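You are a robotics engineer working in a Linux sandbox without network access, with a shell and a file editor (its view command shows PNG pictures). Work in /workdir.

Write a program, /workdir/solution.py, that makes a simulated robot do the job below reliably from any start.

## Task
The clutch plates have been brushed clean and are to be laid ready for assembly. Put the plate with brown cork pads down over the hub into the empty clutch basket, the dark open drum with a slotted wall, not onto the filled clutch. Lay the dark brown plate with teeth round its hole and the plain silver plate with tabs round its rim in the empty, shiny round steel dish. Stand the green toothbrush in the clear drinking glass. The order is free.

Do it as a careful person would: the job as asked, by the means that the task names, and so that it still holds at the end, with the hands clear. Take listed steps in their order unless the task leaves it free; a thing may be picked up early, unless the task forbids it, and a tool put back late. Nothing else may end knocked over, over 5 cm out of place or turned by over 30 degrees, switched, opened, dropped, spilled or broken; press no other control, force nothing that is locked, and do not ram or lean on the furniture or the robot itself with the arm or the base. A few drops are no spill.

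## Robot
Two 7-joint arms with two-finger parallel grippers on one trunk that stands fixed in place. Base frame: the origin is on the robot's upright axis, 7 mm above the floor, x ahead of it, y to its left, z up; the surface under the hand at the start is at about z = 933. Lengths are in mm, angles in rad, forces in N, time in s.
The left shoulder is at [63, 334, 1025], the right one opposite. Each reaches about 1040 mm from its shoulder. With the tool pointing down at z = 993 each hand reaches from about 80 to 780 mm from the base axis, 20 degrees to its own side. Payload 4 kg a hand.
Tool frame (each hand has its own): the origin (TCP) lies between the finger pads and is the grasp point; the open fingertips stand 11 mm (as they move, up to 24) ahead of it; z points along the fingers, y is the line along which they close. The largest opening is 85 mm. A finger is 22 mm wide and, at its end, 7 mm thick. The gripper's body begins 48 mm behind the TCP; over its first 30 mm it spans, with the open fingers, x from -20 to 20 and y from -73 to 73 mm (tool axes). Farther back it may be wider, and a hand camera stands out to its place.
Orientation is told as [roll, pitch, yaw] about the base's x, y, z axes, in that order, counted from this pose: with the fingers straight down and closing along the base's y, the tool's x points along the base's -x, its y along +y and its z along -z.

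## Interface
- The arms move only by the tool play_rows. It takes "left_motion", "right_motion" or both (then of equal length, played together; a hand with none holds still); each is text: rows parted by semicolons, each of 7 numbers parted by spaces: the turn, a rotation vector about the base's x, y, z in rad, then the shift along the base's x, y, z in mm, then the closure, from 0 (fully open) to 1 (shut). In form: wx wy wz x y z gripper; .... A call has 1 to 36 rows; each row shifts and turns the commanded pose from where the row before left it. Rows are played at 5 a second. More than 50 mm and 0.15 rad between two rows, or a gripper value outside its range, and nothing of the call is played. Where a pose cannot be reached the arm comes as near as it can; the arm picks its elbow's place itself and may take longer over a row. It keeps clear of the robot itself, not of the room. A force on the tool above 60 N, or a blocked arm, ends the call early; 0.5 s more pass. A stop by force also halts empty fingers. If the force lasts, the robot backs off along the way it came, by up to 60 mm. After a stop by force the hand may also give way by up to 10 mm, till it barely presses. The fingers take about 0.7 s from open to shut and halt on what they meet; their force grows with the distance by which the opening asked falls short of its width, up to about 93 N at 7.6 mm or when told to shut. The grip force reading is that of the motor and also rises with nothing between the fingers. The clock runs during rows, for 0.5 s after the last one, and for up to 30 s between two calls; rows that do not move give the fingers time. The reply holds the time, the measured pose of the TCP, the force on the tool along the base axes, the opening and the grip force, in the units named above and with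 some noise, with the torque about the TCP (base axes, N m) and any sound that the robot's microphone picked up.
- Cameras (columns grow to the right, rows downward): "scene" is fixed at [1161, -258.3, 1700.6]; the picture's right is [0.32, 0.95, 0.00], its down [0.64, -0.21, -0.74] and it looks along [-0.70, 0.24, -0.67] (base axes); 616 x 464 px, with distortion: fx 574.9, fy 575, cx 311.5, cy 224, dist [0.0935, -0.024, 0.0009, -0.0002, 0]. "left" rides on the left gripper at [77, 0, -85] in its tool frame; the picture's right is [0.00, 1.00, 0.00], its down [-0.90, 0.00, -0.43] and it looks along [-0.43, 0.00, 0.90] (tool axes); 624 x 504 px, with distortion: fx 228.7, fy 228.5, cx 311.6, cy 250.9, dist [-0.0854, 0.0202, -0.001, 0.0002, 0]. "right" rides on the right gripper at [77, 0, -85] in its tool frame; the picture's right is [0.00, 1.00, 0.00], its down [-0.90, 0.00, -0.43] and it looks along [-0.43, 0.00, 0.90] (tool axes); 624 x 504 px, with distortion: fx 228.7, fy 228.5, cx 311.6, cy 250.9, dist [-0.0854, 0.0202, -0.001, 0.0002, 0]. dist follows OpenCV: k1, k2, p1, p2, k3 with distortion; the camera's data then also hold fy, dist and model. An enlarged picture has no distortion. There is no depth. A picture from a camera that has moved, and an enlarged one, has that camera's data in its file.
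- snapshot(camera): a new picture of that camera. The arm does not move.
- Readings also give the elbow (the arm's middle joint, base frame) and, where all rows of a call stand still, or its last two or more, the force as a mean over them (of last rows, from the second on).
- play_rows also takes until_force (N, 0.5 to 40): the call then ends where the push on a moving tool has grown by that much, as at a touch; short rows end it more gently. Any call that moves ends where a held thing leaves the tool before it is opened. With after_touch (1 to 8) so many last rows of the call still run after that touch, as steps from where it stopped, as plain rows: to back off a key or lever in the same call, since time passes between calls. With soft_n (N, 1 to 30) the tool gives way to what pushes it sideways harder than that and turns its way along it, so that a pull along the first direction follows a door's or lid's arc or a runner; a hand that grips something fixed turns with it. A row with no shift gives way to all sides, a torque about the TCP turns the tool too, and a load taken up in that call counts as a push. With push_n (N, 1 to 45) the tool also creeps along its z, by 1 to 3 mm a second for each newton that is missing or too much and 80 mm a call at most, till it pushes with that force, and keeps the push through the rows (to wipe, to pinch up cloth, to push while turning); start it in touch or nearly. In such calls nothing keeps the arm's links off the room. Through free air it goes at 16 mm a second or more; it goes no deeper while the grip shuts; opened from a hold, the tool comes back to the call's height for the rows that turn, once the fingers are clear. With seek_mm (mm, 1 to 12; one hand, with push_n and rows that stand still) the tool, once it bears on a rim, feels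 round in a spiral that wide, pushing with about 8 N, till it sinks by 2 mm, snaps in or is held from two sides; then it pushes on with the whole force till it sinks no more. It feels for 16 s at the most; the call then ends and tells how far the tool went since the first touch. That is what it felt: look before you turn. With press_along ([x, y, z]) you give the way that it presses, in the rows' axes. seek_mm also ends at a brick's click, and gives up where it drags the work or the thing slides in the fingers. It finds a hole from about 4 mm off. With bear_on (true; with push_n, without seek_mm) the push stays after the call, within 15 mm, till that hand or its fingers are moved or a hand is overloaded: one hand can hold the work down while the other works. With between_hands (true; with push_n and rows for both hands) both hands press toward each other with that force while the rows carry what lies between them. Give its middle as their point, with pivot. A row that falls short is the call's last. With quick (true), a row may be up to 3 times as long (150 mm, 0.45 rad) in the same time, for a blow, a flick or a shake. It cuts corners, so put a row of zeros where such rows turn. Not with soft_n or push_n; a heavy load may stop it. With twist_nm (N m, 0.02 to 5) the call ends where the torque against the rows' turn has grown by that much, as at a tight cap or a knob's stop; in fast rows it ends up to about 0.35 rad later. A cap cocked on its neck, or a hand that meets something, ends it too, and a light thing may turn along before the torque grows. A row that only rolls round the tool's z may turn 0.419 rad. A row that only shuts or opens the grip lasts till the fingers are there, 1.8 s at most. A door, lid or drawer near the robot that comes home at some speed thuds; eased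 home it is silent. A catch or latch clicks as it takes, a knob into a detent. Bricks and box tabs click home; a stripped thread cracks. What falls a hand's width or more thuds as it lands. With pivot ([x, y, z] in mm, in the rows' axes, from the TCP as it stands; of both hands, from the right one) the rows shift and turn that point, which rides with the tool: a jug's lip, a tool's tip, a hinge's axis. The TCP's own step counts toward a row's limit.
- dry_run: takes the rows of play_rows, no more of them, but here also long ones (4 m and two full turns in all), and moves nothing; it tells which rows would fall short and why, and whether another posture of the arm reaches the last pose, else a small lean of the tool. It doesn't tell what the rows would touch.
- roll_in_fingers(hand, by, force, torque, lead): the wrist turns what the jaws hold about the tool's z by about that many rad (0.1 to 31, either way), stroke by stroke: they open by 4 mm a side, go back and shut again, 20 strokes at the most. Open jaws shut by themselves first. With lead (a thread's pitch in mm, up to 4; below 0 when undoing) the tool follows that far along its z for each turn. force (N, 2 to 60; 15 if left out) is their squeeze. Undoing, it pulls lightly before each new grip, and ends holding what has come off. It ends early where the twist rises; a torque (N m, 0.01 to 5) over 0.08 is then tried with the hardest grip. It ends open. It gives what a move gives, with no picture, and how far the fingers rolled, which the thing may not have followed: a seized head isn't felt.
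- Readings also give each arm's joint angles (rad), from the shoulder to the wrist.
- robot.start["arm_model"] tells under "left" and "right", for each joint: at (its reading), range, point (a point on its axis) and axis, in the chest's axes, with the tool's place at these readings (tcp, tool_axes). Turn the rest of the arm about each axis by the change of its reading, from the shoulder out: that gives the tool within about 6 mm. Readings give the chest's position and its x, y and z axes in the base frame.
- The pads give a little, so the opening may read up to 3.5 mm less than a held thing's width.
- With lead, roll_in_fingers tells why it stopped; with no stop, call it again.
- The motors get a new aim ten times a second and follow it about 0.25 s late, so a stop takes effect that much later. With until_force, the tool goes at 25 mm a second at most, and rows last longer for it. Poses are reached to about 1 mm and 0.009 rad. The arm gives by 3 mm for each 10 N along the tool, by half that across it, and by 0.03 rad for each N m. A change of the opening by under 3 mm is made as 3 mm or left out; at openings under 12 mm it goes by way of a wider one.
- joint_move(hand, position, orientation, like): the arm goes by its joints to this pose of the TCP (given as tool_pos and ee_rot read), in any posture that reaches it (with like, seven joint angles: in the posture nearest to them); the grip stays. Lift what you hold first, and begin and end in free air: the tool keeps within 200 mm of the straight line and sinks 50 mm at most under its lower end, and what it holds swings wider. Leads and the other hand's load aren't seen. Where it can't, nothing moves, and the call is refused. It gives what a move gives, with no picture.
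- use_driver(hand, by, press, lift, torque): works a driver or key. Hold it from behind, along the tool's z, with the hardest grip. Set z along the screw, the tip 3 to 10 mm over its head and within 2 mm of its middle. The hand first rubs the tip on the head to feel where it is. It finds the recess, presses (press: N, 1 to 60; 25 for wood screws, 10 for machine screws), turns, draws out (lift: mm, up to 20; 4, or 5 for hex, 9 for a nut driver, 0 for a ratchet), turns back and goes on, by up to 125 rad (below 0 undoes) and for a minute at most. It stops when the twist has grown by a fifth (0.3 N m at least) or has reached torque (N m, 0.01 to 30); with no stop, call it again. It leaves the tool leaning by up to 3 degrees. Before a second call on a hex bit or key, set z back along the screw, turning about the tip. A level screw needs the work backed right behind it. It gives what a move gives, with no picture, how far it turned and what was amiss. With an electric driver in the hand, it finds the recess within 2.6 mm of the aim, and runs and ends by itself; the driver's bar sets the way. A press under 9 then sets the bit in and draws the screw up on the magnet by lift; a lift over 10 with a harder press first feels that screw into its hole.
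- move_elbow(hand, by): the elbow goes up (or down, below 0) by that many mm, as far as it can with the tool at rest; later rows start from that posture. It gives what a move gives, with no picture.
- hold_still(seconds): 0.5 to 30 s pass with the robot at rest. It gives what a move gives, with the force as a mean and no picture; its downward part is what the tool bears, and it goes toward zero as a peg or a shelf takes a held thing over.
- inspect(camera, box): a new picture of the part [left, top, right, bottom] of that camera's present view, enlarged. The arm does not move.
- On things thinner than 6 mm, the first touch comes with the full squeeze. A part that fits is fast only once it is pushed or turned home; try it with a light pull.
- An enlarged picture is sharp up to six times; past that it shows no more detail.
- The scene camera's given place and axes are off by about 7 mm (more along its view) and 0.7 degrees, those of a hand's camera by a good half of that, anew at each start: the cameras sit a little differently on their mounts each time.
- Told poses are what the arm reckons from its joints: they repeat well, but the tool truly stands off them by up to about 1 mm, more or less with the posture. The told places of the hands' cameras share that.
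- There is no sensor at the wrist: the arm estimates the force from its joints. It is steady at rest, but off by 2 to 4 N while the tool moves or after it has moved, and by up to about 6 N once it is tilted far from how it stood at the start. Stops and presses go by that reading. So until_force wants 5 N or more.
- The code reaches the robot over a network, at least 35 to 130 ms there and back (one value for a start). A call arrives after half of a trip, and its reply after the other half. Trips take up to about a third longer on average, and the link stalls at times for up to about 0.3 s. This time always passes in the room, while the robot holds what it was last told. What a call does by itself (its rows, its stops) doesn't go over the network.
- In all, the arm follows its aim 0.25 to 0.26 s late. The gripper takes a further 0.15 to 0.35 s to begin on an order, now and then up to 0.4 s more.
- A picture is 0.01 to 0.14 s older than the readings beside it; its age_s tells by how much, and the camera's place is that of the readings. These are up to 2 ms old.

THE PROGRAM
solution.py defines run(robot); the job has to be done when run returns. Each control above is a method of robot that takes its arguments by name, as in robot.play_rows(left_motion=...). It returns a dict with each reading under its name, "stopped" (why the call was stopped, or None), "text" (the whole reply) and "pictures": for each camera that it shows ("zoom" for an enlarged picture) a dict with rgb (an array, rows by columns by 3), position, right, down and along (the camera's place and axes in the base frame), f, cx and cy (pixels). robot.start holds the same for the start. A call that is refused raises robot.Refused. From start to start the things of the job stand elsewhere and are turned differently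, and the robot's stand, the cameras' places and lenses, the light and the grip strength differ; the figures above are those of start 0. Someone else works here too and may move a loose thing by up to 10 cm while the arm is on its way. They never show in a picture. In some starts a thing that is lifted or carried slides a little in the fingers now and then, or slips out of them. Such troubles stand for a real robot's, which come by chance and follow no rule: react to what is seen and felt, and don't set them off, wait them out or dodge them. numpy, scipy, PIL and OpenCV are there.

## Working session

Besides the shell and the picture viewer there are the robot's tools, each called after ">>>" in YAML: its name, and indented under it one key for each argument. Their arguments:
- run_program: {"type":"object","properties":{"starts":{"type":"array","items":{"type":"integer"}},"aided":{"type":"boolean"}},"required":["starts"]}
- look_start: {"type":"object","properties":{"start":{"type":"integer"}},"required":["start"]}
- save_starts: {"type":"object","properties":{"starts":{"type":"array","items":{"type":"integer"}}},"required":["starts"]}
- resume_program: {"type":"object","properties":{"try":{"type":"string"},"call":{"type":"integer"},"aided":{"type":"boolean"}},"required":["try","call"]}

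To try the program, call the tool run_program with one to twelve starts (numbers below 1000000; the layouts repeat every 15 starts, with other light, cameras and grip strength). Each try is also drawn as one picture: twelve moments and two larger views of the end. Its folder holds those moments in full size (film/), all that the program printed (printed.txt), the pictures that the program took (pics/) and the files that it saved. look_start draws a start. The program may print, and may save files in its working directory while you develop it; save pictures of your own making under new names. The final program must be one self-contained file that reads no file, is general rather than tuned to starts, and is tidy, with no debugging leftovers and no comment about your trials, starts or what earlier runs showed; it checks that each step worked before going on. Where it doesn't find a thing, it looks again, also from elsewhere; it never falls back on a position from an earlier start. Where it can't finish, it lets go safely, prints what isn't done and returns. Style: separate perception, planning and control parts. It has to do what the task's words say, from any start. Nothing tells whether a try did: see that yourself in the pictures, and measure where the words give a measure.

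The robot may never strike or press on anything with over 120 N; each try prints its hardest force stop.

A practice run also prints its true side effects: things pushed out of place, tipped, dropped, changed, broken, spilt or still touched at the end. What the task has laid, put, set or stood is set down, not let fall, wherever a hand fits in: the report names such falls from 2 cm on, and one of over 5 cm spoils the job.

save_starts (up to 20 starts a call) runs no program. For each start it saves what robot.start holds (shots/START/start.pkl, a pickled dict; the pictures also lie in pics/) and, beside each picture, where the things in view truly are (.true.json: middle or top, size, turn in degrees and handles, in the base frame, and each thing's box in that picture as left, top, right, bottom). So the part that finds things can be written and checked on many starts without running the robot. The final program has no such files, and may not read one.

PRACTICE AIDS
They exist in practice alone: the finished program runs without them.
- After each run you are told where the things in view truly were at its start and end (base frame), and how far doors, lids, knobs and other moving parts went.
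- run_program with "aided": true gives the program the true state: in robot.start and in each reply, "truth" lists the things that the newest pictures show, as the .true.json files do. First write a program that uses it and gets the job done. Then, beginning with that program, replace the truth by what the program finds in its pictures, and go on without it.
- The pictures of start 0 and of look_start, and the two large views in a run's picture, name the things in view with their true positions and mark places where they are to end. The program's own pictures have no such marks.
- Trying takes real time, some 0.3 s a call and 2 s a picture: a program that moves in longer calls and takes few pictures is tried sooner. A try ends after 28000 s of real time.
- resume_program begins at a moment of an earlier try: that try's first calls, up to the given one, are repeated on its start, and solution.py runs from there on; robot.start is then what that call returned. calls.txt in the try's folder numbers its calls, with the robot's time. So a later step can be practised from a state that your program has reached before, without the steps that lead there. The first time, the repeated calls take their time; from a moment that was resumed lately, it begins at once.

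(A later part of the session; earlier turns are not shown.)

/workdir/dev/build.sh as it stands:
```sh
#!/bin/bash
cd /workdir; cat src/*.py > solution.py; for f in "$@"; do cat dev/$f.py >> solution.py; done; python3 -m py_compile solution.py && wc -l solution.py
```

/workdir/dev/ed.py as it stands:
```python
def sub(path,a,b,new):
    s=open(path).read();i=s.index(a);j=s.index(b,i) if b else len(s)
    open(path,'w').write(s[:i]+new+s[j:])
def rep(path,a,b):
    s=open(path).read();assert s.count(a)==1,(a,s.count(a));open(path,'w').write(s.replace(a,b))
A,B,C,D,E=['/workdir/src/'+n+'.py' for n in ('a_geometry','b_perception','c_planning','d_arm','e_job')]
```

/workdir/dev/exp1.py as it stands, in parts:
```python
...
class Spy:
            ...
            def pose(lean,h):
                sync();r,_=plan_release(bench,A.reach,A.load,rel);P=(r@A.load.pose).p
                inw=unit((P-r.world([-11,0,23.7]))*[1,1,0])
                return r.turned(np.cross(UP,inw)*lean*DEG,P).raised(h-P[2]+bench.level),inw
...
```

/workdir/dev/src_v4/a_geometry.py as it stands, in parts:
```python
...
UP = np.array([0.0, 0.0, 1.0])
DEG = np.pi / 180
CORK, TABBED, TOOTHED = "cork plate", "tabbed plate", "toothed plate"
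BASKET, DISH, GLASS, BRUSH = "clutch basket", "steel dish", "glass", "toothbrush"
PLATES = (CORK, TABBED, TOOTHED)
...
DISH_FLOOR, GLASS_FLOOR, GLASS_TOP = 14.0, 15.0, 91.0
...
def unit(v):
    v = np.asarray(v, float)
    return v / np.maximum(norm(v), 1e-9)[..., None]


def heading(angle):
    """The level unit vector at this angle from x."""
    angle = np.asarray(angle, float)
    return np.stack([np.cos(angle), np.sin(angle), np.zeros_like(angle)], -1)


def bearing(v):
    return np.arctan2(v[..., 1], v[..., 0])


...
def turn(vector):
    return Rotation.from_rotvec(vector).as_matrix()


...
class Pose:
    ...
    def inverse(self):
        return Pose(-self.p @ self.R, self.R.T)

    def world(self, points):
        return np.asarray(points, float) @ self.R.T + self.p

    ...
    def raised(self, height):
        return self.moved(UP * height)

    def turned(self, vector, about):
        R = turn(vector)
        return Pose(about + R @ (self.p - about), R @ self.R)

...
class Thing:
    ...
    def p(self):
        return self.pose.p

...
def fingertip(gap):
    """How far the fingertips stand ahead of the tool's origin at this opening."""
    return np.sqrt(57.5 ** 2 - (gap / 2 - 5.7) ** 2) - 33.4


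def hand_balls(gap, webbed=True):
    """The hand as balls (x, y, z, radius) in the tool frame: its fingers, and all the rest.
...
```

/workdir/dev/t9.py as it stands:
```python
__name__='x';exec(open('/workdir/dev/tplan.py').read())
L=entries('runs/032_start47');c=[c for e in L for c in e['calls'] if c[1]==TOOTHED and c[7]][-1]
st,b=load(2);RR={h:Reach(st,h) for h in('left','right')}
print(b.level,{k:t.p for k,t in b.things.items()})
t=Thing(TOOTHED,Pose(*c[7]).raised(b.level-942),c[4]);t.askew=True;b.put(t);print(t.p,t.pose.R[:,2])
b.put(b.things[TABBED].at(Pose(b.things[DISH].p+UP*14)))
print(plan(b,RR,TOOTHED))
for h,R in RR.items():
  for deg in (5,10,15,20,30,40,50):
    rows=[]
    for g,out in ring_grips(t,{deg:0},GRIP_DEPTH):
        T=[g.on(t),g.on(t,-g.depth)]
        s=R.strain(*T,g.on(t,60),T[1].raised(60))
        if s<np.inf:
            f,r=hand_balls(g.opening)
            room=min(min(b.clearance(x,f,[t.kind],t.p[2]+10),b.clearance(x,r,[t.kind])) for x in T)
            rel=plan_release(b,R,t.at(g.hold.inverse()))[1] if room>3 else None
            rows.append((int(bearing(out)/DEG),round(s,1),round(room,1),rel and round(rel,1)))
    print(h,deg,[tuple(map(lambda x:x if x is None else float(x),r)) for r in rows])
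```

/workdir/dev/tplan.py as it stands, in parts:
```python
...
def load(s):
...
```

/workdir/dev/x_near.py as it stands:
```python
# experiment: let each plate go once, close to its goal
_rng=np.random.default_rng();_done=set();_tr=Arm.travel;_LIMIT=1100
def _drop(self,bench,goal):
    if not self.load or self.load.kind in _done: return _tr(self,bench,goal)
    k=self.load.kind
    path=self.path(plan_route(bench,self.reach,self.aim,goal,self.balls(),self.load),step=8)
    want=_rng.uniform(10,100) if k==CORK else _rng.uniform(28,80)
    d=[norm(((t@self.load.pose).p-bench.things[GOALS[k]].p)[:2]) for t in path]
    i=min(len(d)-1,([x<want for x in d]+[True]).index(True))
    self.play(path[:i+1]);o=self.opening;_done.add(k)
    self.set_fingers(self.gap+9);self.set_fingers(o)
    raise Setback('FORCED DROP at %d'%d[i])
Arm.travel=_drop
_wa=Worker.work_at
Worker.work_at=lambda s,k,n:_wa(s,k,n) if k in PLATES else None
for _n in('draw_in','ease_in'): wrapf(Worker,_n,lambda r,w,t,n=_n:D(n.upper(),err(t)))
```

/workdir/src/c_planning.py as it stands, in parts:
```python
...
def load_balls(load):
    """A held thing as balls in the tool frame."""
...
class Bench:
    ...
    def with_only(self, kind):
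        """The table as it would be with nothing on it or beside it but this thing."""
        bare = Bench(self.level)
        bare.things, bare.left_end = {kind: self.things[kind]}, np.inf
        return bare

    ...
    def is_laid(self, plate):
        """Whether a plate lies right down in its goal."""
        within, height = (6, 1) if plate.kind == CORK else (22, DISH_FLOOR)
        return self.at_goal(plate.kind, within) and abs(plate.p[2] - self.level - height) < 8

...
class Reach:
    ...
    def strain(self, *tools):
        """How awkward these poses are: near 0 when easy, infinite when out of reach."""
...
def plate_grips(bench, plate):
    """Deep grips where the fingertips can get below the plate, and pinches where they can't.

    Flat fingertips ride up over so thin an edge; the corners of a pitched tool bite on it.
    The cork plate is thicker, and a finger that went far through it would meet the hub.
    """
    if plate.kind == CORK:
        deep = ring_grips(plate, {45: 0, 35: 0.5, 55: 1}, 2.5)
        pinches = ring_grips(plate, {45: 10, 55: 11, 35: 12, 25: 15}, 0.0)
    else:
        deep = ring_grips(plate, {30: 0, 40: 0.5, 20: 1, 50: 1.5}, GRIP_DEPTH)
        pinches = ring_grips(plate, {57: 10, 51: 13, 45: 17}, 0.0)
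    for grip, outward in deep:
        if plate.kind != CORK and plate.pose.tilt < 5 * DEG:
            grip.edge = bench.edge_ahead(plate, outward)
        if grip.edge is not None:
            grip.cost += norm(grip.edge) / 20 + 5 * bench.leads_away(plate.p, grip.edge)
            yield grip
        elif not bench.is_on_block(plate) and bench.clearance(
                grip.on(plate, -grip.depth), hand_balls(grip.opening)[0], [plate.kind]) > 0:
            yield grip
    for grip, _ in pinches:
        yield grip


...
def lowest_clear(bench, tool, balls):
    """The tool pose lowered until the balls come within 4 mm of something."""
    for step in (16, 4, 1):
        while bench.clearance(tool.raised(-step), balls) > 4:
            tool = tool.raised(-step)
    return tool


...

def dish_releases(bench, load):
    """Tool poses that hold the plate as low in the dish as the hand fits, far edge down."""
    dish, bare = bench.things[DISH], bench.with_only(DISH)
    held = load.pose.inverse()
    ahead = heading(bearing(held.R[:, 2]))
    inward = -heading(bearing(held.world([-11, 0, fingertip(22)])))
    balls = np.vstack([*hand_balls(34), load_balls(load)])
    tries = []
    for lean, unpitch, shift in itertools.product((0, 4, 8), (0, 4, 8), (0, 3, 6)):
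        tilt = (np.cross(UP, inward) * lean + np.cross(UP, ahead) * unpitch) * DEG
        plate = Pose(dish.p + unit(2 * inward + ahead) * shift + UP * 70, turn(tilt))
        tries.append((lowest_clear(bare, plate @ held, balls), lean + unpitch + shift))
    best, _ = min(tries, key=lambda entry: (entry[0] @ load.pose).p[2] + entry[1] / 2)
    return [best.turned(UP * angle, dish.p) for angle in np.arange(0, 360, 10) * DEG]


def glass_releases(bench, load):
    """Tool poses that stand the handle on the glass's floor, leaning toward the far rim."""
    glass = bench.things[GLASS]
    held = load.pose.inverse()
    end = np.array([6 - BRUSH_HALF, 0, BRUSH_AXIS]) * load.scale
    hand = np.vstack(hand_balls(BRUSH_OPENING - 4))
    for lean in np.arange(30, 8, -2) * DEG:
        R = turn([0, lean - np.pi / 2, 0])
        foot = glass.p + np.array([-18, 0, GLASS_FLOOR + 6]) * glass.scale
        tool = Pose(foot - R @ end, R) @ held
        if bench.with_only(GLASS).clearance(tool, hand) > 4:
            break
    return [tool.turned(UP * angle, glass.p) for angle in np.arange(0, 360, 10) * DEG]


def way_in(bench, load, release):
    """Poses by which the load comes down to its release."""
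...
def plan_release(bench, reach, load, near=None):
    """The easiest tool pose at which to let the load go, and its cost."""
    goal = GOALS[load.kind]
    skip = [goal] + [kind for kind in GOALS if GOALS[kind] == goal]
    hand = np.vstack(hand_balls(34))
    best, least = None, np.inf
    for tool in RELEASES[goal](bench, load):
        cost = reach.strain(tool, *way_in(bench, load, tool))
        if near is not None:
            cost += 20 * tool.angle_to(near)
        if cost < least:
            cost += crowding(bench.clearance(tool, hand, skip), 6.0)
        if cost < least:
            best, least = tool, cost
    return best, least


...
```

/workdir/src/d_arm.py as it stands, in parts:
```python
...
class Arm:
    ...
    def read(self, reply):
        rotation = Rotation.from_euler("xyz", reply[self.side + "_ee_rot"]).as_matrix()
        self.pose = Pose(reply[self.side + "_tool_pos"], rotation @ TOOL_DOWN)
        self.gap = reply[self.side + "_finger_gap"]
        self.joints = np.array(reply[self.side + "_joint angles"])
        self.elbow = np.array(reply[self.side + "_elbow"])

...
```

```bash
cd /workdir && cat src/a_geometry.py src/b_perception.py
```

```text
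"""Lay three clutch plates ready for assembly and stand a toothbrush in a glass.

The file has four parts: geometry, perception (outline models fitted to the hand cameras'
pictures), planning (grips and poses that are in reach and clear of the things) and control.
Lengths are in mm and angles in rad. A thing's frame lies in the middle of its underside.
"""
import itertools
from contextlib import suppress
from dataclasses import dataclass, replace

import cv2
import numpy as np
from scipy import ndimage
from scipy.optimize import least_squares
from scipy.spatial.transform import Rotation

# ======================================================================================
# Geometry
# ======================================================================================

UP = np.array([0.0, 0.0, 1.0])
DEG = np.pi / 180

CORK, TABBED, TOOTHED = "cork plate", "tabbed plate", "toothed plate"
BASKET, DISH, GLASS, BRUSH = "clutch basket", "steel dish", "glass", "toothbrush"
PLATES = (CORK, TABBED, TOOTHED)
GOALS = {TABBED: DISH, TOOTHED: DISH, CORK: BASKET, BRUSH: GLASS}

# The things' models; each is scaled to the size at which it is seen.
WALL_TOP, HUB_TOP = 27.6, 52.3
DISH_FLOOR, GLASS_FLOOR, GLASS_TOP = 14.0, 15.0, 91.0
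BRUSH_HALF, BRUSH_AXIS = 94.5, 6.0


def norm(v):
    return np.linalg.norm(v, axis=-1)


def unit(v):
    v = np.asarray(v, float)
    return v / np.maximum(norm(v), 1e-9)[..., None]


def heading(angle):
    """The level unit vector at this angle from x."""
    angle = np.asarray(angle, float)
    return np.stack([np.cos(angle), np.sin(angle), np.zeros_like(angle)], -1)


def bearing(v):
    return np.arctan2(v[..., 1], v[..., 0])


def wrap(angle, period=2 * np.pi):
    return (angle + period / 2) % period - period / 2


def turn(vector):
    return Rotation.from_rotvec(vector).as_matrix()


def turn_vector(matrix):
    return Rotation.from_matrix(matrix).as_rotvec()


def swing(a, b):
    """The shortest turn from direction a to direction b, as a rotation vector."""
    axis = np.cross(a, b)
    return unit(axis) * np.arctan2(norm(axis), np.dot(a, b))


def axes(x, z):
    """The rotation whose third axis is z and whose first comes nearest to x."""
    z = unit(z)
    x = unit(x - z * np.dot(x, z))
    return np.stack([x, np.cross(z, x), z], 1)


class Pose:
    def __init__(self, p, R=None):
        self.p = np.array(p, float)
        self.R = np.eye(3) if R is None else np.array(R, float)

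    def __matmul__(self, other):
        return Pose(self.world(other.p), self.R @ other.R)

    def inverse(self):
        return Pose(-self.p @ self.R, self.R.T)

    def world(self, points):
        return np.asarray(points, float) @ self.R.T + self.p

    def local(self, points):
        return (np.asarray(points, float) - self.p) @ self.R

    def moved(self, shift):
        return Pose(self.p + shift, self.R)

    def raised(self, height):
        return self.moved(UP * height)

    def turned(self, vector, about):
        R = turn(vector)
        return Pose(about + R @ (self.p - about), R @ self.R)

    def flat(self):
        return Pose(self.p, turn(UP * self.yaw))

    def angle_to(self, other):
        return norm(turn_vector(other.R @ self.R.T))

    def apart(self, other):
        """Roughly how far a hand moves from one pose to the other."""
        return norm(other.p - self.p) + 100 * self.angle_to(other)

    @property
    def yaw(self):
        return bearing(self.R[:, 0])

    @property
    def tilt(self):
        return norm(swing(UP, self.R[:, 2]))


@dataclass
class Thing:
    """Where something is, how large against its model, and whether it may lie askew."""

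    kind: str
    pose: Pose
    scale: float = 1.0
    askew: bool = False

    @property
    def p(self):
        return self.pose.p

    def at(self, pose, **changes):
        return replace(self, pose=pose, **changes)


def fingertip(gap):
    """How far the fingertips stand ahead of the tool's origin at this opening."""
    return np.sqrt(57.5 ** 2 - (gap / 2 - 5.7) ** 2) - 33.4


def hand_balls(gap, webbed=True):
    """The hand as balls (x, y, z, radius) in the tool frame: its fingers, and all the rest.

    webbed fills the hollow in the back of each finger, to be on the safe side.
    """

    def bar(a, b, radius, xs):
        count = 2 + int(norm(np.subtract(a, b)) / max(radius, 5.0))
        return [(x, side * y, z, radius) for y, z in np.linspace(a, b, count)
                for x in xs for side in (-1, 1)]

    y, z = gap / 2, fingertip(gap)
    pivot, heel = (y + 7.5, z - 44.7), (y + 25.5, z - 51.2)
    fingers = (bar((y, z), (y, z - 37), 0, np.linspace(-11, 11, 5))
               + bar((y + 7, z), (y + 7, z - 37), 0, np.linspace(-11, 11, 5))
               + bar((y + 7.5, z - 10), heel if webbed else pivot, 6, (-3, 3)))
    rest = (bar(pivot, (13.2, -78), 6.5, (-15, 0, 15))
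            + bar(pivot, heel, 6.5, (0,))
            + bar(heel, (55 + gap / 12, -64 - gap / 3.6), 6.5, (-9, 9))
            + bar((0, -60), (31, -60), 12, (-12, 0, 12))
            + bar((0, -80), (50, -80), 14, (-14, 0, 14))
            + bar((0, -74), (11, -74), 8, (-47, -35))
            + bar((0, -90), (5, -100), 14, (-40,))
            + bar((0, -98), (0, -125), 19, (83,))
            + bar((0, -150), (22, -150), 26, (52,))
            + bar((0, -130), (0, -310), 47, (0,)))
    return np.array(fingers), np.array(rest)


# ======================================================================================
# Perception
# ======================================================================================


def arc(radius, height, start=0.0, end=360.0, spacing=2.0):
    """Edge points (x, y, z, direction) along a circle round the thing's axis."""
    count = max(2, int(radius * (end - start) * DEG / spacing))
    angles = (start + (end - start) * (np.arange(count) + 0.5) / count) * DEG
    return np.c_[radius * heading(angles) + UP * height, angles + np.pi / 2]


def stroke(a, b, height, spacing=1.0):
    """Edge points along a level straight line."""
    along = np.subtract(b, a)
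    points = np.linspace(a, b, 2 + int(norm(along) / spacing))
    return np.c_[points, np.tile((height, bearing(along)), (len(points), 1))]


def repeated(count, *edges):
    """Edges repeated evenly round the thing's axis."""
    edges = np.vstack(edges)
    return np.vstack([np.c_[edges[:, :3] @ turn(UP * angle).T, edges[:, 3] + angle]
                      for angle in np.arange(count) * 2 * np.pi / count])


def flanks(inner, outer, height, spacing=1.0):
    """The line between two (radius, degrees) points, and its mirror image in the x axis."""
    return np.vstack([stroke(*(radius * heading(side * angle * DEG)[:2]
                               for radius, angle in (inner, outer)), height, spacing)
                      for side in (-1, 1)])


def tabbed_ring(height):
    return [arc(29.1, height, spacing=1.5),
            repeated(6, arc(50, height, 9, 51), stroke((55.1, -6), (55.1, 6), height, 2),
                     flanks((51, 7.45), (54.6, 7.75), height))]


def brush_sides(margin=0.0):
    """Edge points round the handle and the neck, this far outside them."""
    profile = np.array([(-94.5 - margin, -margin), (-94 - margin, 3), (-88, 5.7), (-80, 7),
                        (-65, 7.5), (-45, 6.5), (-28, 5.8), (-20, 6.5), (0, 6.7), (10, 5.8),
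                        (20, 4.5), (30, 3.7), (45, 3), (58, 3.3), (64, 5.6)]) + (0, margin)
    return np.vstack([stroke(a * (1, side), b * (1, side), BRUSH_AXIS, 9)
                      for a, b in itertools.pairwise(profile) for side in (-1, 1)])


class Outline:
    """A thing's edges: rough ones to search for, and all of them to fit.

    period is the turn, in degrees, after which it looks the same; slack is how far, in mm,
    its edges may seem to lie off the model's; needs is the share of them that has to be found.
    """

    def __init__(self, rough, edges=None, period=0.0, slack=0.5, needs=0.62):
        self.edges = np.vstack(edges or rough)
        self.rough = np.vstack(rough)
        self.rough = self.rough[::1 + len(self.rough) // 100]
        self.period, self.slack, self.needs = period * DEG, slack, needs
        self.radius = norm(self.edges[:, :2]).max()
        self.middle = UP * self.edges[:, 2].mean()


HUB_EDGES = np.vstack([arc(7, HUB_TOP, spacing=0.8), arc(14.2, HUB_TOP, spacing=1.0)])
OUTLINES = {
    CORK: Outline([arc(29.1, 2.6), arc(37.4, 2.6), arc(50, 2.6)],
                  tabbed_ring(2.6) + [repeated(12, arc(37.4, 3.2, 3, 27),
                                               flanks((39, 1.7), (47, 1.7), 3.2, 3))], 60),
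    TABBED: Outline([arc(29.1, 1.6), arc(50, 1.6)], tabbed_ring(1.6), 60),
    TOOTHED: Outline([arc(26, 1.2), arc(50, 1.2)],
                     [arc(50, 1.2), repeated(24, arc(27.5, 1.2, 5, 10),
                                             flanks((25.2, 2.2), (26.6, 3.1), 1.2, 2))], 15),
    BASKET: Outline([HUB_EDGES, arc(52.6, WALL_TOP), arc(54.9, WALL_TOP)],
                    [HUB_EDGES,
                     repeated(6, arc(52.6, WALL_TOP, 11, 49), arc(54.9, WALL_TOP, 11, 49),
                              flanks((53.5, 9.05), (54, 9.05), WALL_TOP, 0.2))], 60),
    DISH: Outline([arc(74.3, 40.5)], slack=1.2, needs=0.86),
    GLASS: Outline([arc(39, GLASS_TOP), arc(36.7, GLASS_TOP)], slack=0.8, needs=0.78),
    BRUSH: Outline([brush_sides()], period=360, slack=2.5),
}
BAR_NEEDS = 0.58


def middle_of(thing):
    return thing.pose.world(OUTLINES[thing.kind].middle)


def sample(image, pixels):
    """The image's values at (column, row) places, given in one or two dimensions."""
    places = np.asarray(pixels, np.float32)
    values = cv2.remap(image, places.reshape(-1, places.shape[-2], 2), None, cv2.INTER_LINEAR)
    return values.reshape(places.shape[:-1] + image.shape[2:])


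def camera_pose(picture):
    return Pose(picture["position"], np.stack([picture[k] for k in ("right", "down", "along")], 1))


class View:
    """An enlarged picture of a hand camera, with the part that the hand hides masked.

    correction is where the camera truly sits in its told frame; balls are in the base frame.
    """

    def __init__(self, picture, correction, balls):
        self.told = camera_pose(picture)
        self.pose = self.told @ correction
        self.focus, self.centre = picture["f"], np.array([picture["cx"], picture["cy"]])
        self.rgb = np.asarray(picture["rgb"], np.float32)
        self.tone = np.log(cv2.GaussianBlur(self.rgb, (0, 0), 1.0) + 15)
        self.slopes = [cv2.Sobel(self.tone, cv2.CV_32F, *order, scale=1 / 8)
                       for order in ((1, 0), (0, 1))]
        self.grain = max(0.002, np.percentile(abs(self.slopes[0].mean(2)), 40))
        self.free = np.zeros(self.rgb.shape[:2], np.float32)
        self.free[4:-4, 4:-4] = 1
        self.hide(balls)

    def rays(self, pixels):
        flat = (np.asarray(pixels, float) - self.centre) / self.focus
        return unit(np.concatenate([flat, np.ones_like(flat[..., :1])], -1)) @ self.pose.R.T

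    def hide(self, balls):
        height, width = self.free.shape
        rays = self.rays(np.stack(np.meshgrid(np.arange(3, width, 6), np.arange(3, height, 6)), -1))
        offsets, radii = balls[:, :3] - self.pose.p, np.maximum(balls[:, 3] + 2, 4.5)
        ahead = offsets @ self.pose.R[:, 2] > radii + 5
        cosines = np.sqrt(1 - (radii[ahead] / norm(offsets[ahead])) ** 2)
        clear = np.all(rays @ unit(offsets[ahead]).T < cosines, -1)
        self.free *= cv2.resize(clear.astype(np.float32), (width, height))

    def project(self, points, pose=None):
        q = (pose or self.pose).local(points)
        return self.centre + self.focus * q[..., :2] / np.maximum(q[..., 2:], 5.0)

    def shows(self, pixels):
        return sample(self.free, pixels) > 0.5

    def pixel_size(self, point):
        return max(self.pose.local(point)[2], 20.0) / self.focus

    def overhead(self, plane, half, cell):
        """The tones and the free part on a square round a pose's origin; rows go along its y."""
        ticks = np.arange(-half, half + 1) * cell
        pixels = self.project(plane.world(np.stack(np.meshgrid(ticks, ticks, [0.0]), -1)[:, :, 0]))
        blur = max(0.3, 0.45 * cell / self.pixel_size(plane.p))
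        free = cv2.erode(self.shows(pixels).astype(np.float32), np.ones((3, 3), np.uint8))
        return sample(cv2.GaussianBlur(self.tone, (0, 0), blur), pixels), free

    def edge_field(self, middle, half, cell):
        """On a level square: the cosine and sine of twice each edge's angle, and the free part."""
        tone, free = self.overhead(Pose(middle), half, cell)
        gx, gy = (cv2.Scharr(tone, cv2.CV_32F, *order, scale=1 / 32) for order in ((1, 0), (0, 1)))
        xx, yy, xy = (gx * gx).mean(2), (gy * gy).mean(2), (gx * gy).mean(2)
        power, across = xx + yy, heading(np.arctan2(2 * xy, xx - yy) / 2)[..., :2]
        cells = np.stack(np.meshgrid(*[np.arange(len(power))] * 2), -1)
        crest = power >= 0.85 * np.maximum(sample(power, cells + across),
                                           sample(power, cells - across))
        field = np.dstack([yy - xx, -2 * xy]) * (crest * free / (power + 0.015 ** 2))[..., None]
        return np.dstack([1.3 * cv2.GaussianBlur(field, (0, 0), 0.7), free])

    def cast(self, points, level):
        """Where the points seem to lie on a level plane, and how enlarged."""
        zoom = (level - self.pose.p[2]) / (points[:, 2:] - self.pose.p[2])
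        return (self.pose.p + (points - self.pose.p) * zoom)[:, :2], zoom

    def at_level(self, thing, level):
        """The thing at another height, and so scaled that it looks the same from here."""
        (place,), ((zoom,),) = self.cast(thing.p[None], level)
        return thing.at(Pose([*place, level], thing.pose.R), scale=thing.scale * zoom)


def grid(span, step):
    ticks = np.arange(-int(span / step), int(span / step) + 1) * step
    return np.stack(np.meshgrid(ticks, ticks), -1).reshape(-1, 2).astype(np.float32)


def leaning_poses(place):
    """Poses of a plate that leans on something, with its lower edge at this place's height."""
    return [Pose(place + UP * 50 * np.sin(lean * DEG), turn(heading(azimuth) * lean * DEG))
            for lean in range(8, 50, 8)
            for azimuth in np.linspace(0, 2 * np.pi, 4 + lean // 3, endpoint=False)]


def search_circles(view, guess, span, heights, poses=()):
    """The likeliest places of a round thing within span of a guess.

    It is tried as the guess is tilted at all levels between two heights, and in the given poses.
    """
    outline = OUTLINES[guess.kind]
    cell = max(1.0, span / 89, 1.2 * view.pixel_size(guess.p))
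    depths = view.pose.p[2] - outline.middle[2] - np.array(heights)
    steps = 1 + int(1.3 * abs(np.log(depths[0] / depths[1])) * outline.radius / cell)
    levels = np.linspace(*heights, 2 * steps + 1)[1::2]
    middle = np.append(guess.p[:2], np.mean(heights)) + outline.middle
    half = int((1.1 * span + outline.radius + np.ptp(heights) / 2 + 15) / cell)
< truncated lines 372-421 >
...oints @ R[:2].T / cell + half)
            score = weights @ sample(field, cells[:, None] + shifts / cell)
            peak = score.argmax()
            shown = sample(free, cells + shifts[peak] / cell).mean()
            tries.append((score[peak], shown, pose @ Pose([*shifts[peak], 0], R)))
        score, shown, pose = max(tries, key=lambda entry: entry[0])
        span, sweep = 8, 4
    return guess.at(pose) if score / max(shown, 0.7) > BAR_NEEDS else None


def place_bar(views, brush, level):
    """The brush at the height and slope that fit all views, or None if none do.

    It comes as it was matched in the first view, which leaves these two open.
    """
    points, weights = bar_pattern()
    cells = [view.pixel_size(brush.p) for view in views]
    fields = [cv2.GaussianBlur(light_bars(view.tone, cell) - 0.5, (0, 0), 1.2 / cell) * view.free
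              for view, cell in zip(views, cells)]
    middle, along = middle_of(brush), brush.pose.R[:, 0]
    ray = middle - views[0].pose.p
    middles = np.array([middle + ray * (level + height - middle[2]) / ray[2] + along * shift
                        for height in np.arange(2, 75, 1.5) for shift in range(-30, 31, 3)])
    tries = []
    for slope, flip in itertools.product(np.arange(-44, 45, 2) * DEG, (1, -1)):
        x = flip * turn(unit(np.cross(ray, along)) * slope) @ along
        R = axes(x, UP - x * x[2])
        places = (points - UP * BRUSH_AXIS) @ R.T + middles[:, None]
        score = np.mean([sample(field, view.project(places)) @ weights
                         for view, field in zip(views, fields)], 0)
        tries.append((score.max(), Pose(middles[score.argmax()] - R[:, 2] * BRUSH_AXIS, R)))
    score, pose = max(tries, key=lambda entry: entry[0])
    if pose.tilt < 5 * DEG:
        pose = Pose([*pose.p[:2], level] if pose.p[2] < level + 7 else pose.p, pose.flat().R)
    return brush.at(pose) if score > BAR_NEEDS else None


def search(view, guess, span, heights, fallen=False):
    """Places that are worth a closer look, the best first. A fallen thing may lie on others."""
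    if guess.kind == BRUSH:
        guesses = [guess.at(guess.pose.raised(up)) for up in ((0, 25, 50) if fallen else (0,))]
        return list(filter(None, (search_bar(view, other, span) for other in guesses)))
    return search_circles(view, guess, span, heights, leaning_poses(guess.p) if fallen else ())


class Match:
    """A thing's model edges, each paired with the nearest clear edge in a view."""

    def __init__(self, view, thing, window, edges=None):
        outline = OUTLINES[thing.kind]
        edges = outline.edges if edges is None else edges
        self.view, self.thing = view, thing
        self.pixel = view.pixel_size(middle_of(thing))
        points = edges[:, :3] * thing.scale
        pixels = view.project(thing.pose.world(points))
        along = unit(view.project(thing.pose.world(points + heading(edges[:, 3]))) - pixels)
        normals = along[:, ::-1] * (1, -1)
        width = max(2.0, window / self.pixel)
        steps = np.arange(-int(3 * width), int(3 * width) + 1) / 2
        places = pixels[:, None] + steps[:, None] * normals[:, None]
        slopes = np.stack([sample(slope, places) for slope in view.slopes], -1)
        across, beside = (np.sqrt(np.mean(np.einsum("nscd,nd->nsc", slopes, way) ** 2, -1))
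                          for way in (normals, along))
        crest = (across == ndimage.maximum_filter1d(across, 5)) & (across > 2.2 * beside)
        crest &= (across > 3 * view.grain) & view.shows(places)
        crest[:, [0, -1]] = False
        pick = np.argmax(crest * np.sqrt(across) * np.exp(-(steps / width) ** 2), 1)
        self.shown = view.shows(pixels)
        self.offsets = np.where(crest.any(1), steps[pick] * self.pixel, np.inf)
        used = self.shown & np.isfinite(self.offsets)
        self.points, self.normals = edges[used, :3], normals[used]
        self.pixels = places[np.arange(len(pick)), pick][used]
        self.borne_out = used & (abs(self.offsets) <= max(outline.slack, 1.2 * self.pixel))
        self.support = self.borne_out.sum() / max(self.shown.sum(), 0.2 * len(edges))
        self.closeness = np.mean(used * np.exp(-(self.offsets / max(1.0, outline.slack)) ** 2))

    def misses(self, thing, camera=None):
        """How far, in mm, the edges of the thing so placed lie from those in the view."""
        pixels = self.view.project(thing.pose.world(self.points * thing.scale), camera)
        return np.sum((pixels - self.pixels) * self.normals, 1) * self.pixel


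def freedom(shift=20.0, rise=20.0, yaw=0.3, tilt=0.0, scale=0.0, mount=(0.0, 0.0)):
    """How far a fit may be expected to change each figure; 0 holds it."""
    return np.array([shift, shift, rise, tilt, tilt, yaw, scale, *np.repeat(mount, 3)])


def adjust(thing, matches, free, tolerance):
    """Place the thing (and the camera on its mount) to fit the matches in the least squares."""
    loose = free > 0
    loose[5] &= OUTLINES[thing.kind].period > 0

    def changed(x):
        change = np.zeros(len(free))
        change[loose] = x * free[loose]
        pose = Pose(thing.p + change[:3], turn(change[3:6]) @ thing.pose.R)
        return (thing.at(pose, scale=thing.scale * np.exp(change[6])),
                Pose(change[7:10], turn(change[10:])))

    def misses(x):
        placed, mount = changed(x)
        return np.concatenate([match.misses(placed, match.view.pose @ mount) for match in matches])

    def residuals(x):
        miss = misses(x)
        return np.r_[np.sign(miss) * tolerance * np.sqrt(np.log1p((miss / tolerance) ** 2)), 3 * x]

    best = least_squares(residuals, np.zeros(loose.sum()), method="lm", ftol=1e-4).x
    return *changed(best), np.percentile(np.append(abs(misses(best)), 0), 80)


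def fit(view, thing, free, windows=(1.5, 0.8, 0.5)):
    """Draw the model onto the view's edges, within ever narrower windows."""
    for window in windows:
        window = max(window, OUTLINES[thing.kind].slack)
        thing = adjust(thing, [Match(view, thing, window)], free, window / 2)[0]
    return Match(view, thing, OUTLINES[thing.kind].slack)


def best_turn(view, thing, yaws):
    """The thing turned about its own axis by whichever of these angles the view bears out best."""
    turned = [thing.at(thing.pose @ Pose(np.zeros(3), turn(UP * yaw))) for yaw in yaws]
    return max(turned, key=lambda other: Match(view, other, 1.2).closeness)


def turned_like(match, other):
    """The same match, with the thing turned by whole periods to lie nearest to another."""
    thing, outline = match.thing, OUTLINES[other.kind]
    spin = turn_vector(thing.pose.R.T @ other.pose.R)[2]
    whole = Pose(np.zeros(3), turn(UP * (spin - wrap(spin, outline.period))))
    return Match(match.view, thing.at(thing.pose @ whole), outline.slack)


def tones_at(match, points):
    """The tones at points of a thing's model, where they show."""
    pixels = match.view.project(match.thing.pose.world(points * match.thing.scale))
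    return sample(match.view.tone, pixels)[match.view.shows(pixels)]


def ring_tones(match, radii, height):
    return tones_at(match, np.vstack([arc(radius, height)[:, :3] for radius in radii]))


def looks_like_brush(match):
    """Whether a bar is lighter than its ground, and green in part unless it may have rolled."""
    handle, ground = (tones_at(match, brush_sides(margin)[:, :3]) for margin in (-3, 14))
    if min(len(handle), len(ground)) < 10:
        return False
    red, green, blue = handle.T
    return (np.median(green) > np.percentile(ground[:, 1], 40) + 0.25
            and (match.thing.askew or np.mean(green - np.maximum(red, blue) > 0.2) > 0.1))


def has_cork(match):
    """Whether the outer part of a tabbed ring is much browner than its inner part."""
    outer, inner = ring_tones(match, (40, 43, 46), 3), ring_tones(match, (31.5, 34.5), 3)
    if min(len(outer), len(inner)) < 10:
        return False
    return np.median(outer[:, 0] - outer[:, 2]) - np.median(inner[:, 0] - inner[:, 2]) > 0.2


def is_filled(match):
    """Whether a light plate covers a basket's well, which is dark when it is empty."""
    well, rim = ring_tones(match, (36, 40, 44), WALL_TOP), ring_tones(match, (53.7,), WALL_TOP)
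    if min(len(well), len(rim)) < 10:
        return False
    return np.median(well) > np.median(rim) - 0.2


def is_clear(match):
    """Whether the ground shows through within a dark rim, as it does in a glass."""
    inside, rim, ground = (ring_tones(match, radii, GLASS_TOP)
                           for radii in (range(5, 31, 5), (38,), (44, 48)))
    if min(len(inside), len(rim), len(ground)) < 10:
        return False
    return (np.median(abs(inside - np.median(ground, 0))) < 0.3
            and np.median(rim) < np.median(inside) + 0.2)


def refine(view, thing):
    """Fit a thing that has been placed roughly and whose turn is not known yet."""
    outline = OUTLINES[thing.kind]
    if thing.kind == BRUSH:
        return Match(view, thing, outline.slack)
    free = freedom(tilt=0.15 * thing.askew)
    for window in (3.0, 1.5):
        thing = adjust(thing, [Match(view, thing, window, outline.rough)], free, window / 2)[0]
    if outline.period:
        thing = best_turn(view, thing, np.arange(-outline.period, outline.period, 3 * DEG) / 2)
    return fit(view, thing, free)


def is_sound(match, shown=0.6):
    """Whether the view shows enough of the thing, and this thing rather than a like one."""
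    thing = match.thing
    if match.support < OUTLINES[thing.kind].needs or match.shown.mean() < shown:
        return False
    if thing.kind == BRUSH:
        return looks_like_brush(match)
    return thing.kind not in (CORK, TABBED) or has_cork(match) == (thing.kind == CORK)


def recognise(view, guess, span, heights, shown=0.6):
    """The thing's best match near a guess, or None."""
    best = None
    for thing in search(view, guess, span, heights):
        match = refine(view, thing)
        if is_sound(match, shown) and not (best and best.support > match.support):
            best = match
        if best and best.support > 0.85:
            break
    return best


def is_likely(match):
    """Whether a match in a wide view is worth a closer look."""
    needs = max(0.45, OUTLINES[match.thing.kind].needs - 0.25)
    return match.support > needs and match.shown.mean() > 0.7


def identify(view, lead):
    """The match of a lead in a closer view; None if it is nothing, or only a like thing."""
    match = recognise(view, lead, 15, lead.p[2] + np.array([-15, 15]), shown=0.75)
    if match and lead.kind == GLASS and not is_clear(match):
        return None
    basket = match if lead.kind == BASKET else None
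    if match and lead.kind in PLATES:
        place = match.thing.p
        basket = recognise(view, Thing(BASKET, Pose(place)), 30, place[2] + np.array([-50, 0]))
    return None if basket and is_filled(basket) else match


def follow(view, plate):
    """Fit a plate that may have shifted, turned or tilted a little, or return None."""
    free = freedom(shift=5, rise=3, tilt=0.1)
    match = fit(view, plate, free)
    for tilt in itertools.product((0, -0.2, 0.2), repeat=2):
        if match.support > 0.85:
            break
        start = plate.at(plate.pose.turned([*tilt, 0], plate.p))
        start = fit(view, start, freedom(yaw=0, tilt=0.2), (8, 5, 3, 1.5)).thing
        other = fit(view, best_turn(view, start, np.arange(-24, 25, 1.5) * DEG), free)
        match = max(match, other, key=lambda m: m.support)
    return match if is_sound(match, 0.25) else None


def follow_goal(view, goal):
    """A goal under the hand, fitted to the little that shows of it; None if it is not there."""
    edges, fitted = HUB_EDGES if goal.kind == BASKET else None, goal
    if Match(view, goal, 1.2, edges).shown.mean() < 0.25:
        return goal
    for window in (4.0, 2.0, 1.2):
        match = Match(view, fitted, window, edges)
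        fitted = adjust(fitted, [match], freedom(2, 0, 0), window / 2)[0]
    return fitted if Match(view, fitted, 1.2, edges).support > 0.55 else None


def find_block(view, plate, level):
    """The block under a raised plate, as its pose and its half length, half width and height.

    It is the rectangle that is lighter than its ground and has the tone seen in the plate's hole.
    """
    half, cell = 55, 2.5
    tone, free = view.overhead(Pose(plate.p), half, cell)
    places = np.stack(np.meshgrid(*[np.arange(-half, half + 1)] * 2), -1)
    radii = norm(places) * cell / plate.scale
    free *= (radii < 22) | (radii > OUTLINES[plate.kind].radius + 2)
    unlike = np.mean((tone - np.median(tone[radii < 10], 0)) ** 2, 2)
    alike = (np.exp(-unlike / 0.22 ** 2) - 0.5) * free
    reaches = np.arange(3, 46)
    x0, x1, y0, y1 = np.ix_(half - reaches, half + reaches, half - reaches, half + reaches)
    best = []
    for yaw in np.arange(0, 90, 2) * DEG:
        cells = places @ turn(UP * yaw)[:2, :2].T + half
        slope_y, slope_x = np.gradient(sample(tone.mean(2), cells))
        left, right, low, high = (
            np.cumsum((np.clip(slope / 0.06, 0, 1) - 0.5) * sample(free, cells), axis)
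            for slope, axis in ((slope_x, 0), (-slope_x, 0), (slope_y, 1), (-slope_y, 1)))
        area = 0.3 * sample(alike, cells).cumsum(0).cumsum(1)
        score = (((area + right + high)[y1, x1] + (left - area - high)[y1, x0])
                 + ((low - area - right)[y0, x1] + (area - left - low)[y0, x0]))
        sides = reaches[list(np.unravel_index(score.argmax(), score.shape))] * cell
        best.append((score.max(), yaw, *sides))
    _, yaw, left, right, low, high = max(best)
    pose = Pose(np.append(plate.p[:2], level), turn(UP * yaw))
    pose @= Pose([(right - left) / 2, (high - low) / 2, 0])
    return pose, ((left + right) / 2 + 2, (low + high) / 2 + 2, plate.p[2] - level)


def standing_share(views, glass):
    """How much of a line that leans in the glass, at best, the views show as a light bar."""
    distances = []
    for view in views:
        pixel = view.pixel_size(glass.p + UP * 90)
        bars = ndimage.binary_opening(light_bars(view.tone, pixel) > 0.3, iterations=int(2 / pixel))
        distances.append(np.float32(ndimage.distance_transform_edt(~bars) * pixel))
    along = np.arange(20, 150, 4)[:, None]
    leans = np.arange(15, 46, 2)[:, None, None] * DEG
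    best = 0.0
    for azimuth, skew, offset in itertools.product(np.arange(0, 360, 4) * DEG,
                                                   (-0.5, -0.25, 0, 0.25, 0.5), (14, 22)):
        foot = glass.p + (UP * GLASS_FLOOR - heading(azimuth + skew) * offset) * glass.scale
        points = foot + along * (heading(azimuth) * np.sin(leans) + UP * np.cos(leans))
        light = [view.shows(view.project(points)) & (sample(distance, view.project(points)) < 3)
                 for view, distance in zip(views, distances)]
        best = max(best, np.mean(light, (0, 2)).max())
    return best
```

```bash
cd /workdir && cp -r src dev/src_v5 && python3 - <<'EOF'
exec(open('dev/ed.py').read())
sub(C,'def dish_releases','def glass_releases','''def dish_releases(bench, load):
    """Tool poses that hold the plate as low in the dish as the hand fits.

    The plate is about level; for a dish that is hard to reach, its far edge may be raised.
    """
    dish, bare = bench.things[DISH], bench.with_only(DISH)
    held = load.pose.inverse()
    ahead = heading(bearing(held.R[:, 2]))
    inward = -heading(bearing(held.world([-11, 0, fingertip(22)])))
    balls = np.vstack([*hand_balls(34), load_balls(load)])

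    def lowered(lean, unpitch, shift):
        tilt = (np.cross(UP, inward) * lean + np.cross(UP, ahead) * unpitch) * DEG
        plate = Pose(dish.p + unit(2 * inward + ahead) * shift + UP * 70, turn(tilt))
        return lowest_clear(bare, plate @ held, balls)

    level = min(itertools.product((0, 4, 8), (0, 4, 8), (0, 3, 6)),
                key=lambda way: (lowered(*way) @ load.pose).p[2] + sum(way) / 2)
    return [tool.turned(UP * angle, dish.p)
            for tool in (lowered(*level), lowered(0, -16, 0), lowered(0, -24, 0))
            for angle in np.arange(0, 360, 10) * DEG]


''')
rep(C,'''        cost = reach.strain(tool, *way_in(bench, load, tool))
''','''        cost = reach.strain(tool, *way_in(bench, load, tool))
        if load.kind in PLATES:
            cost += 60 * max((tool @ load.pose).tilt - 12 * DEG, 0)
''')
rep(C,'''        within, height = (6, 1) if plate.kind == CORK else (22, DISH_FLOOR)
''','''        within, height = (22 if plate.pose.tilt < 4 * DEG else 12), DISH_FLOOR
        if plate.kind == CORK:
            within, height = 6, 1
''')
rep(C,'{30: 0, 40: 0.5, 20: 1, 50: 1.5}','{30: 0, 40: 0.5, 20: 1, 50: 1.5, 10: 4}')
EOF
dev/build.sh; python3 dev/t9.py | head -3; python3 dev/tplan.py > dev/plan_new2.txt; diff <(cut -d' ' -f1,3- dev/plan_new.txt) <(cut -d' ' -f1,3- dev/plan_new2.txt); head -3 dev/plan_new2.txt
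```

```text
1927 solution.py
942.0 {'cork plate': array([821., 205., 942.]), 'toothed plate': array([ 631., -157.,  987.]), 'steel dish': array([865.,  -3., 942.]), 'tabbed plate': array([651., 214., 992.]), 'toothbrush': array([582., 163., 942.]), 'glass': array([ 477., -359.,  942.]), 'clutch basket': array([707.,  42., 942.])}
[782.98 -26.   972.31] [-0.59 -0.15  0.8 ]
l 8.6 57@1>36@-30 h33 t15
3c3
< 2 l 4.1 40@-92 e178>40@-26 h22 t4 | l 4.0 40@-16 e88>40@-18 h22 t4 | l 11.9 45@-38>45@-32 h46 t0 | l 4.1 180@-91>60@-69 h94 t60
---
> 2 l 3.8 40@-92 e178>40@-26 h22 t4 | l 4.0 40@-16 e88>40@-18 h22 t4 | l 11.9 45@-38>45@-32 h46 t0 | l 4.1 180@-91>60@-69 h94 t60
0 3.8s l 2.5 30@-94 e176>30@-27 h22 t3 | l 2.8 30@-19 e86>30@-15 h20 t0 | l 11.1 45@34>45@-94 h43 t0 | l 1.6 12@118>50@-80 h96 t62
1 3.7s l 2.5 30@-89 e-180>30@-27 h22 t3 | l 2.8 30@-14 e91>30@-15 h20 t0 | l 10.6 45@47>45@-89 h43 t0 | l 1.7 180@-115>62@-69 h96 t62
2 3.4s l 3.8 40@-92 e178>40@-26 h22 t4 | l 4.0 40@-16 e88>40@-18 h22 t4 | l 11.9 45@-38>45@-32 h46 t0 | l 4.1 180@-91>60@-69 h94 t60Exception ignored on flushing sys.stdout:
BrokenPipeError: [Errno 32] Broken pipe
```

```bash
cd /workdir && sed -e 's/_rng.uniform(28,80)/_rng.uniform(38,75)/' -e 's/if k in PLATES else None/if GOALS[k]==DISH else None/' dev/x_near.py > dev/x_near2.py && dev/build.sh spy x_near2
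```

```text
2021 solution.py
```

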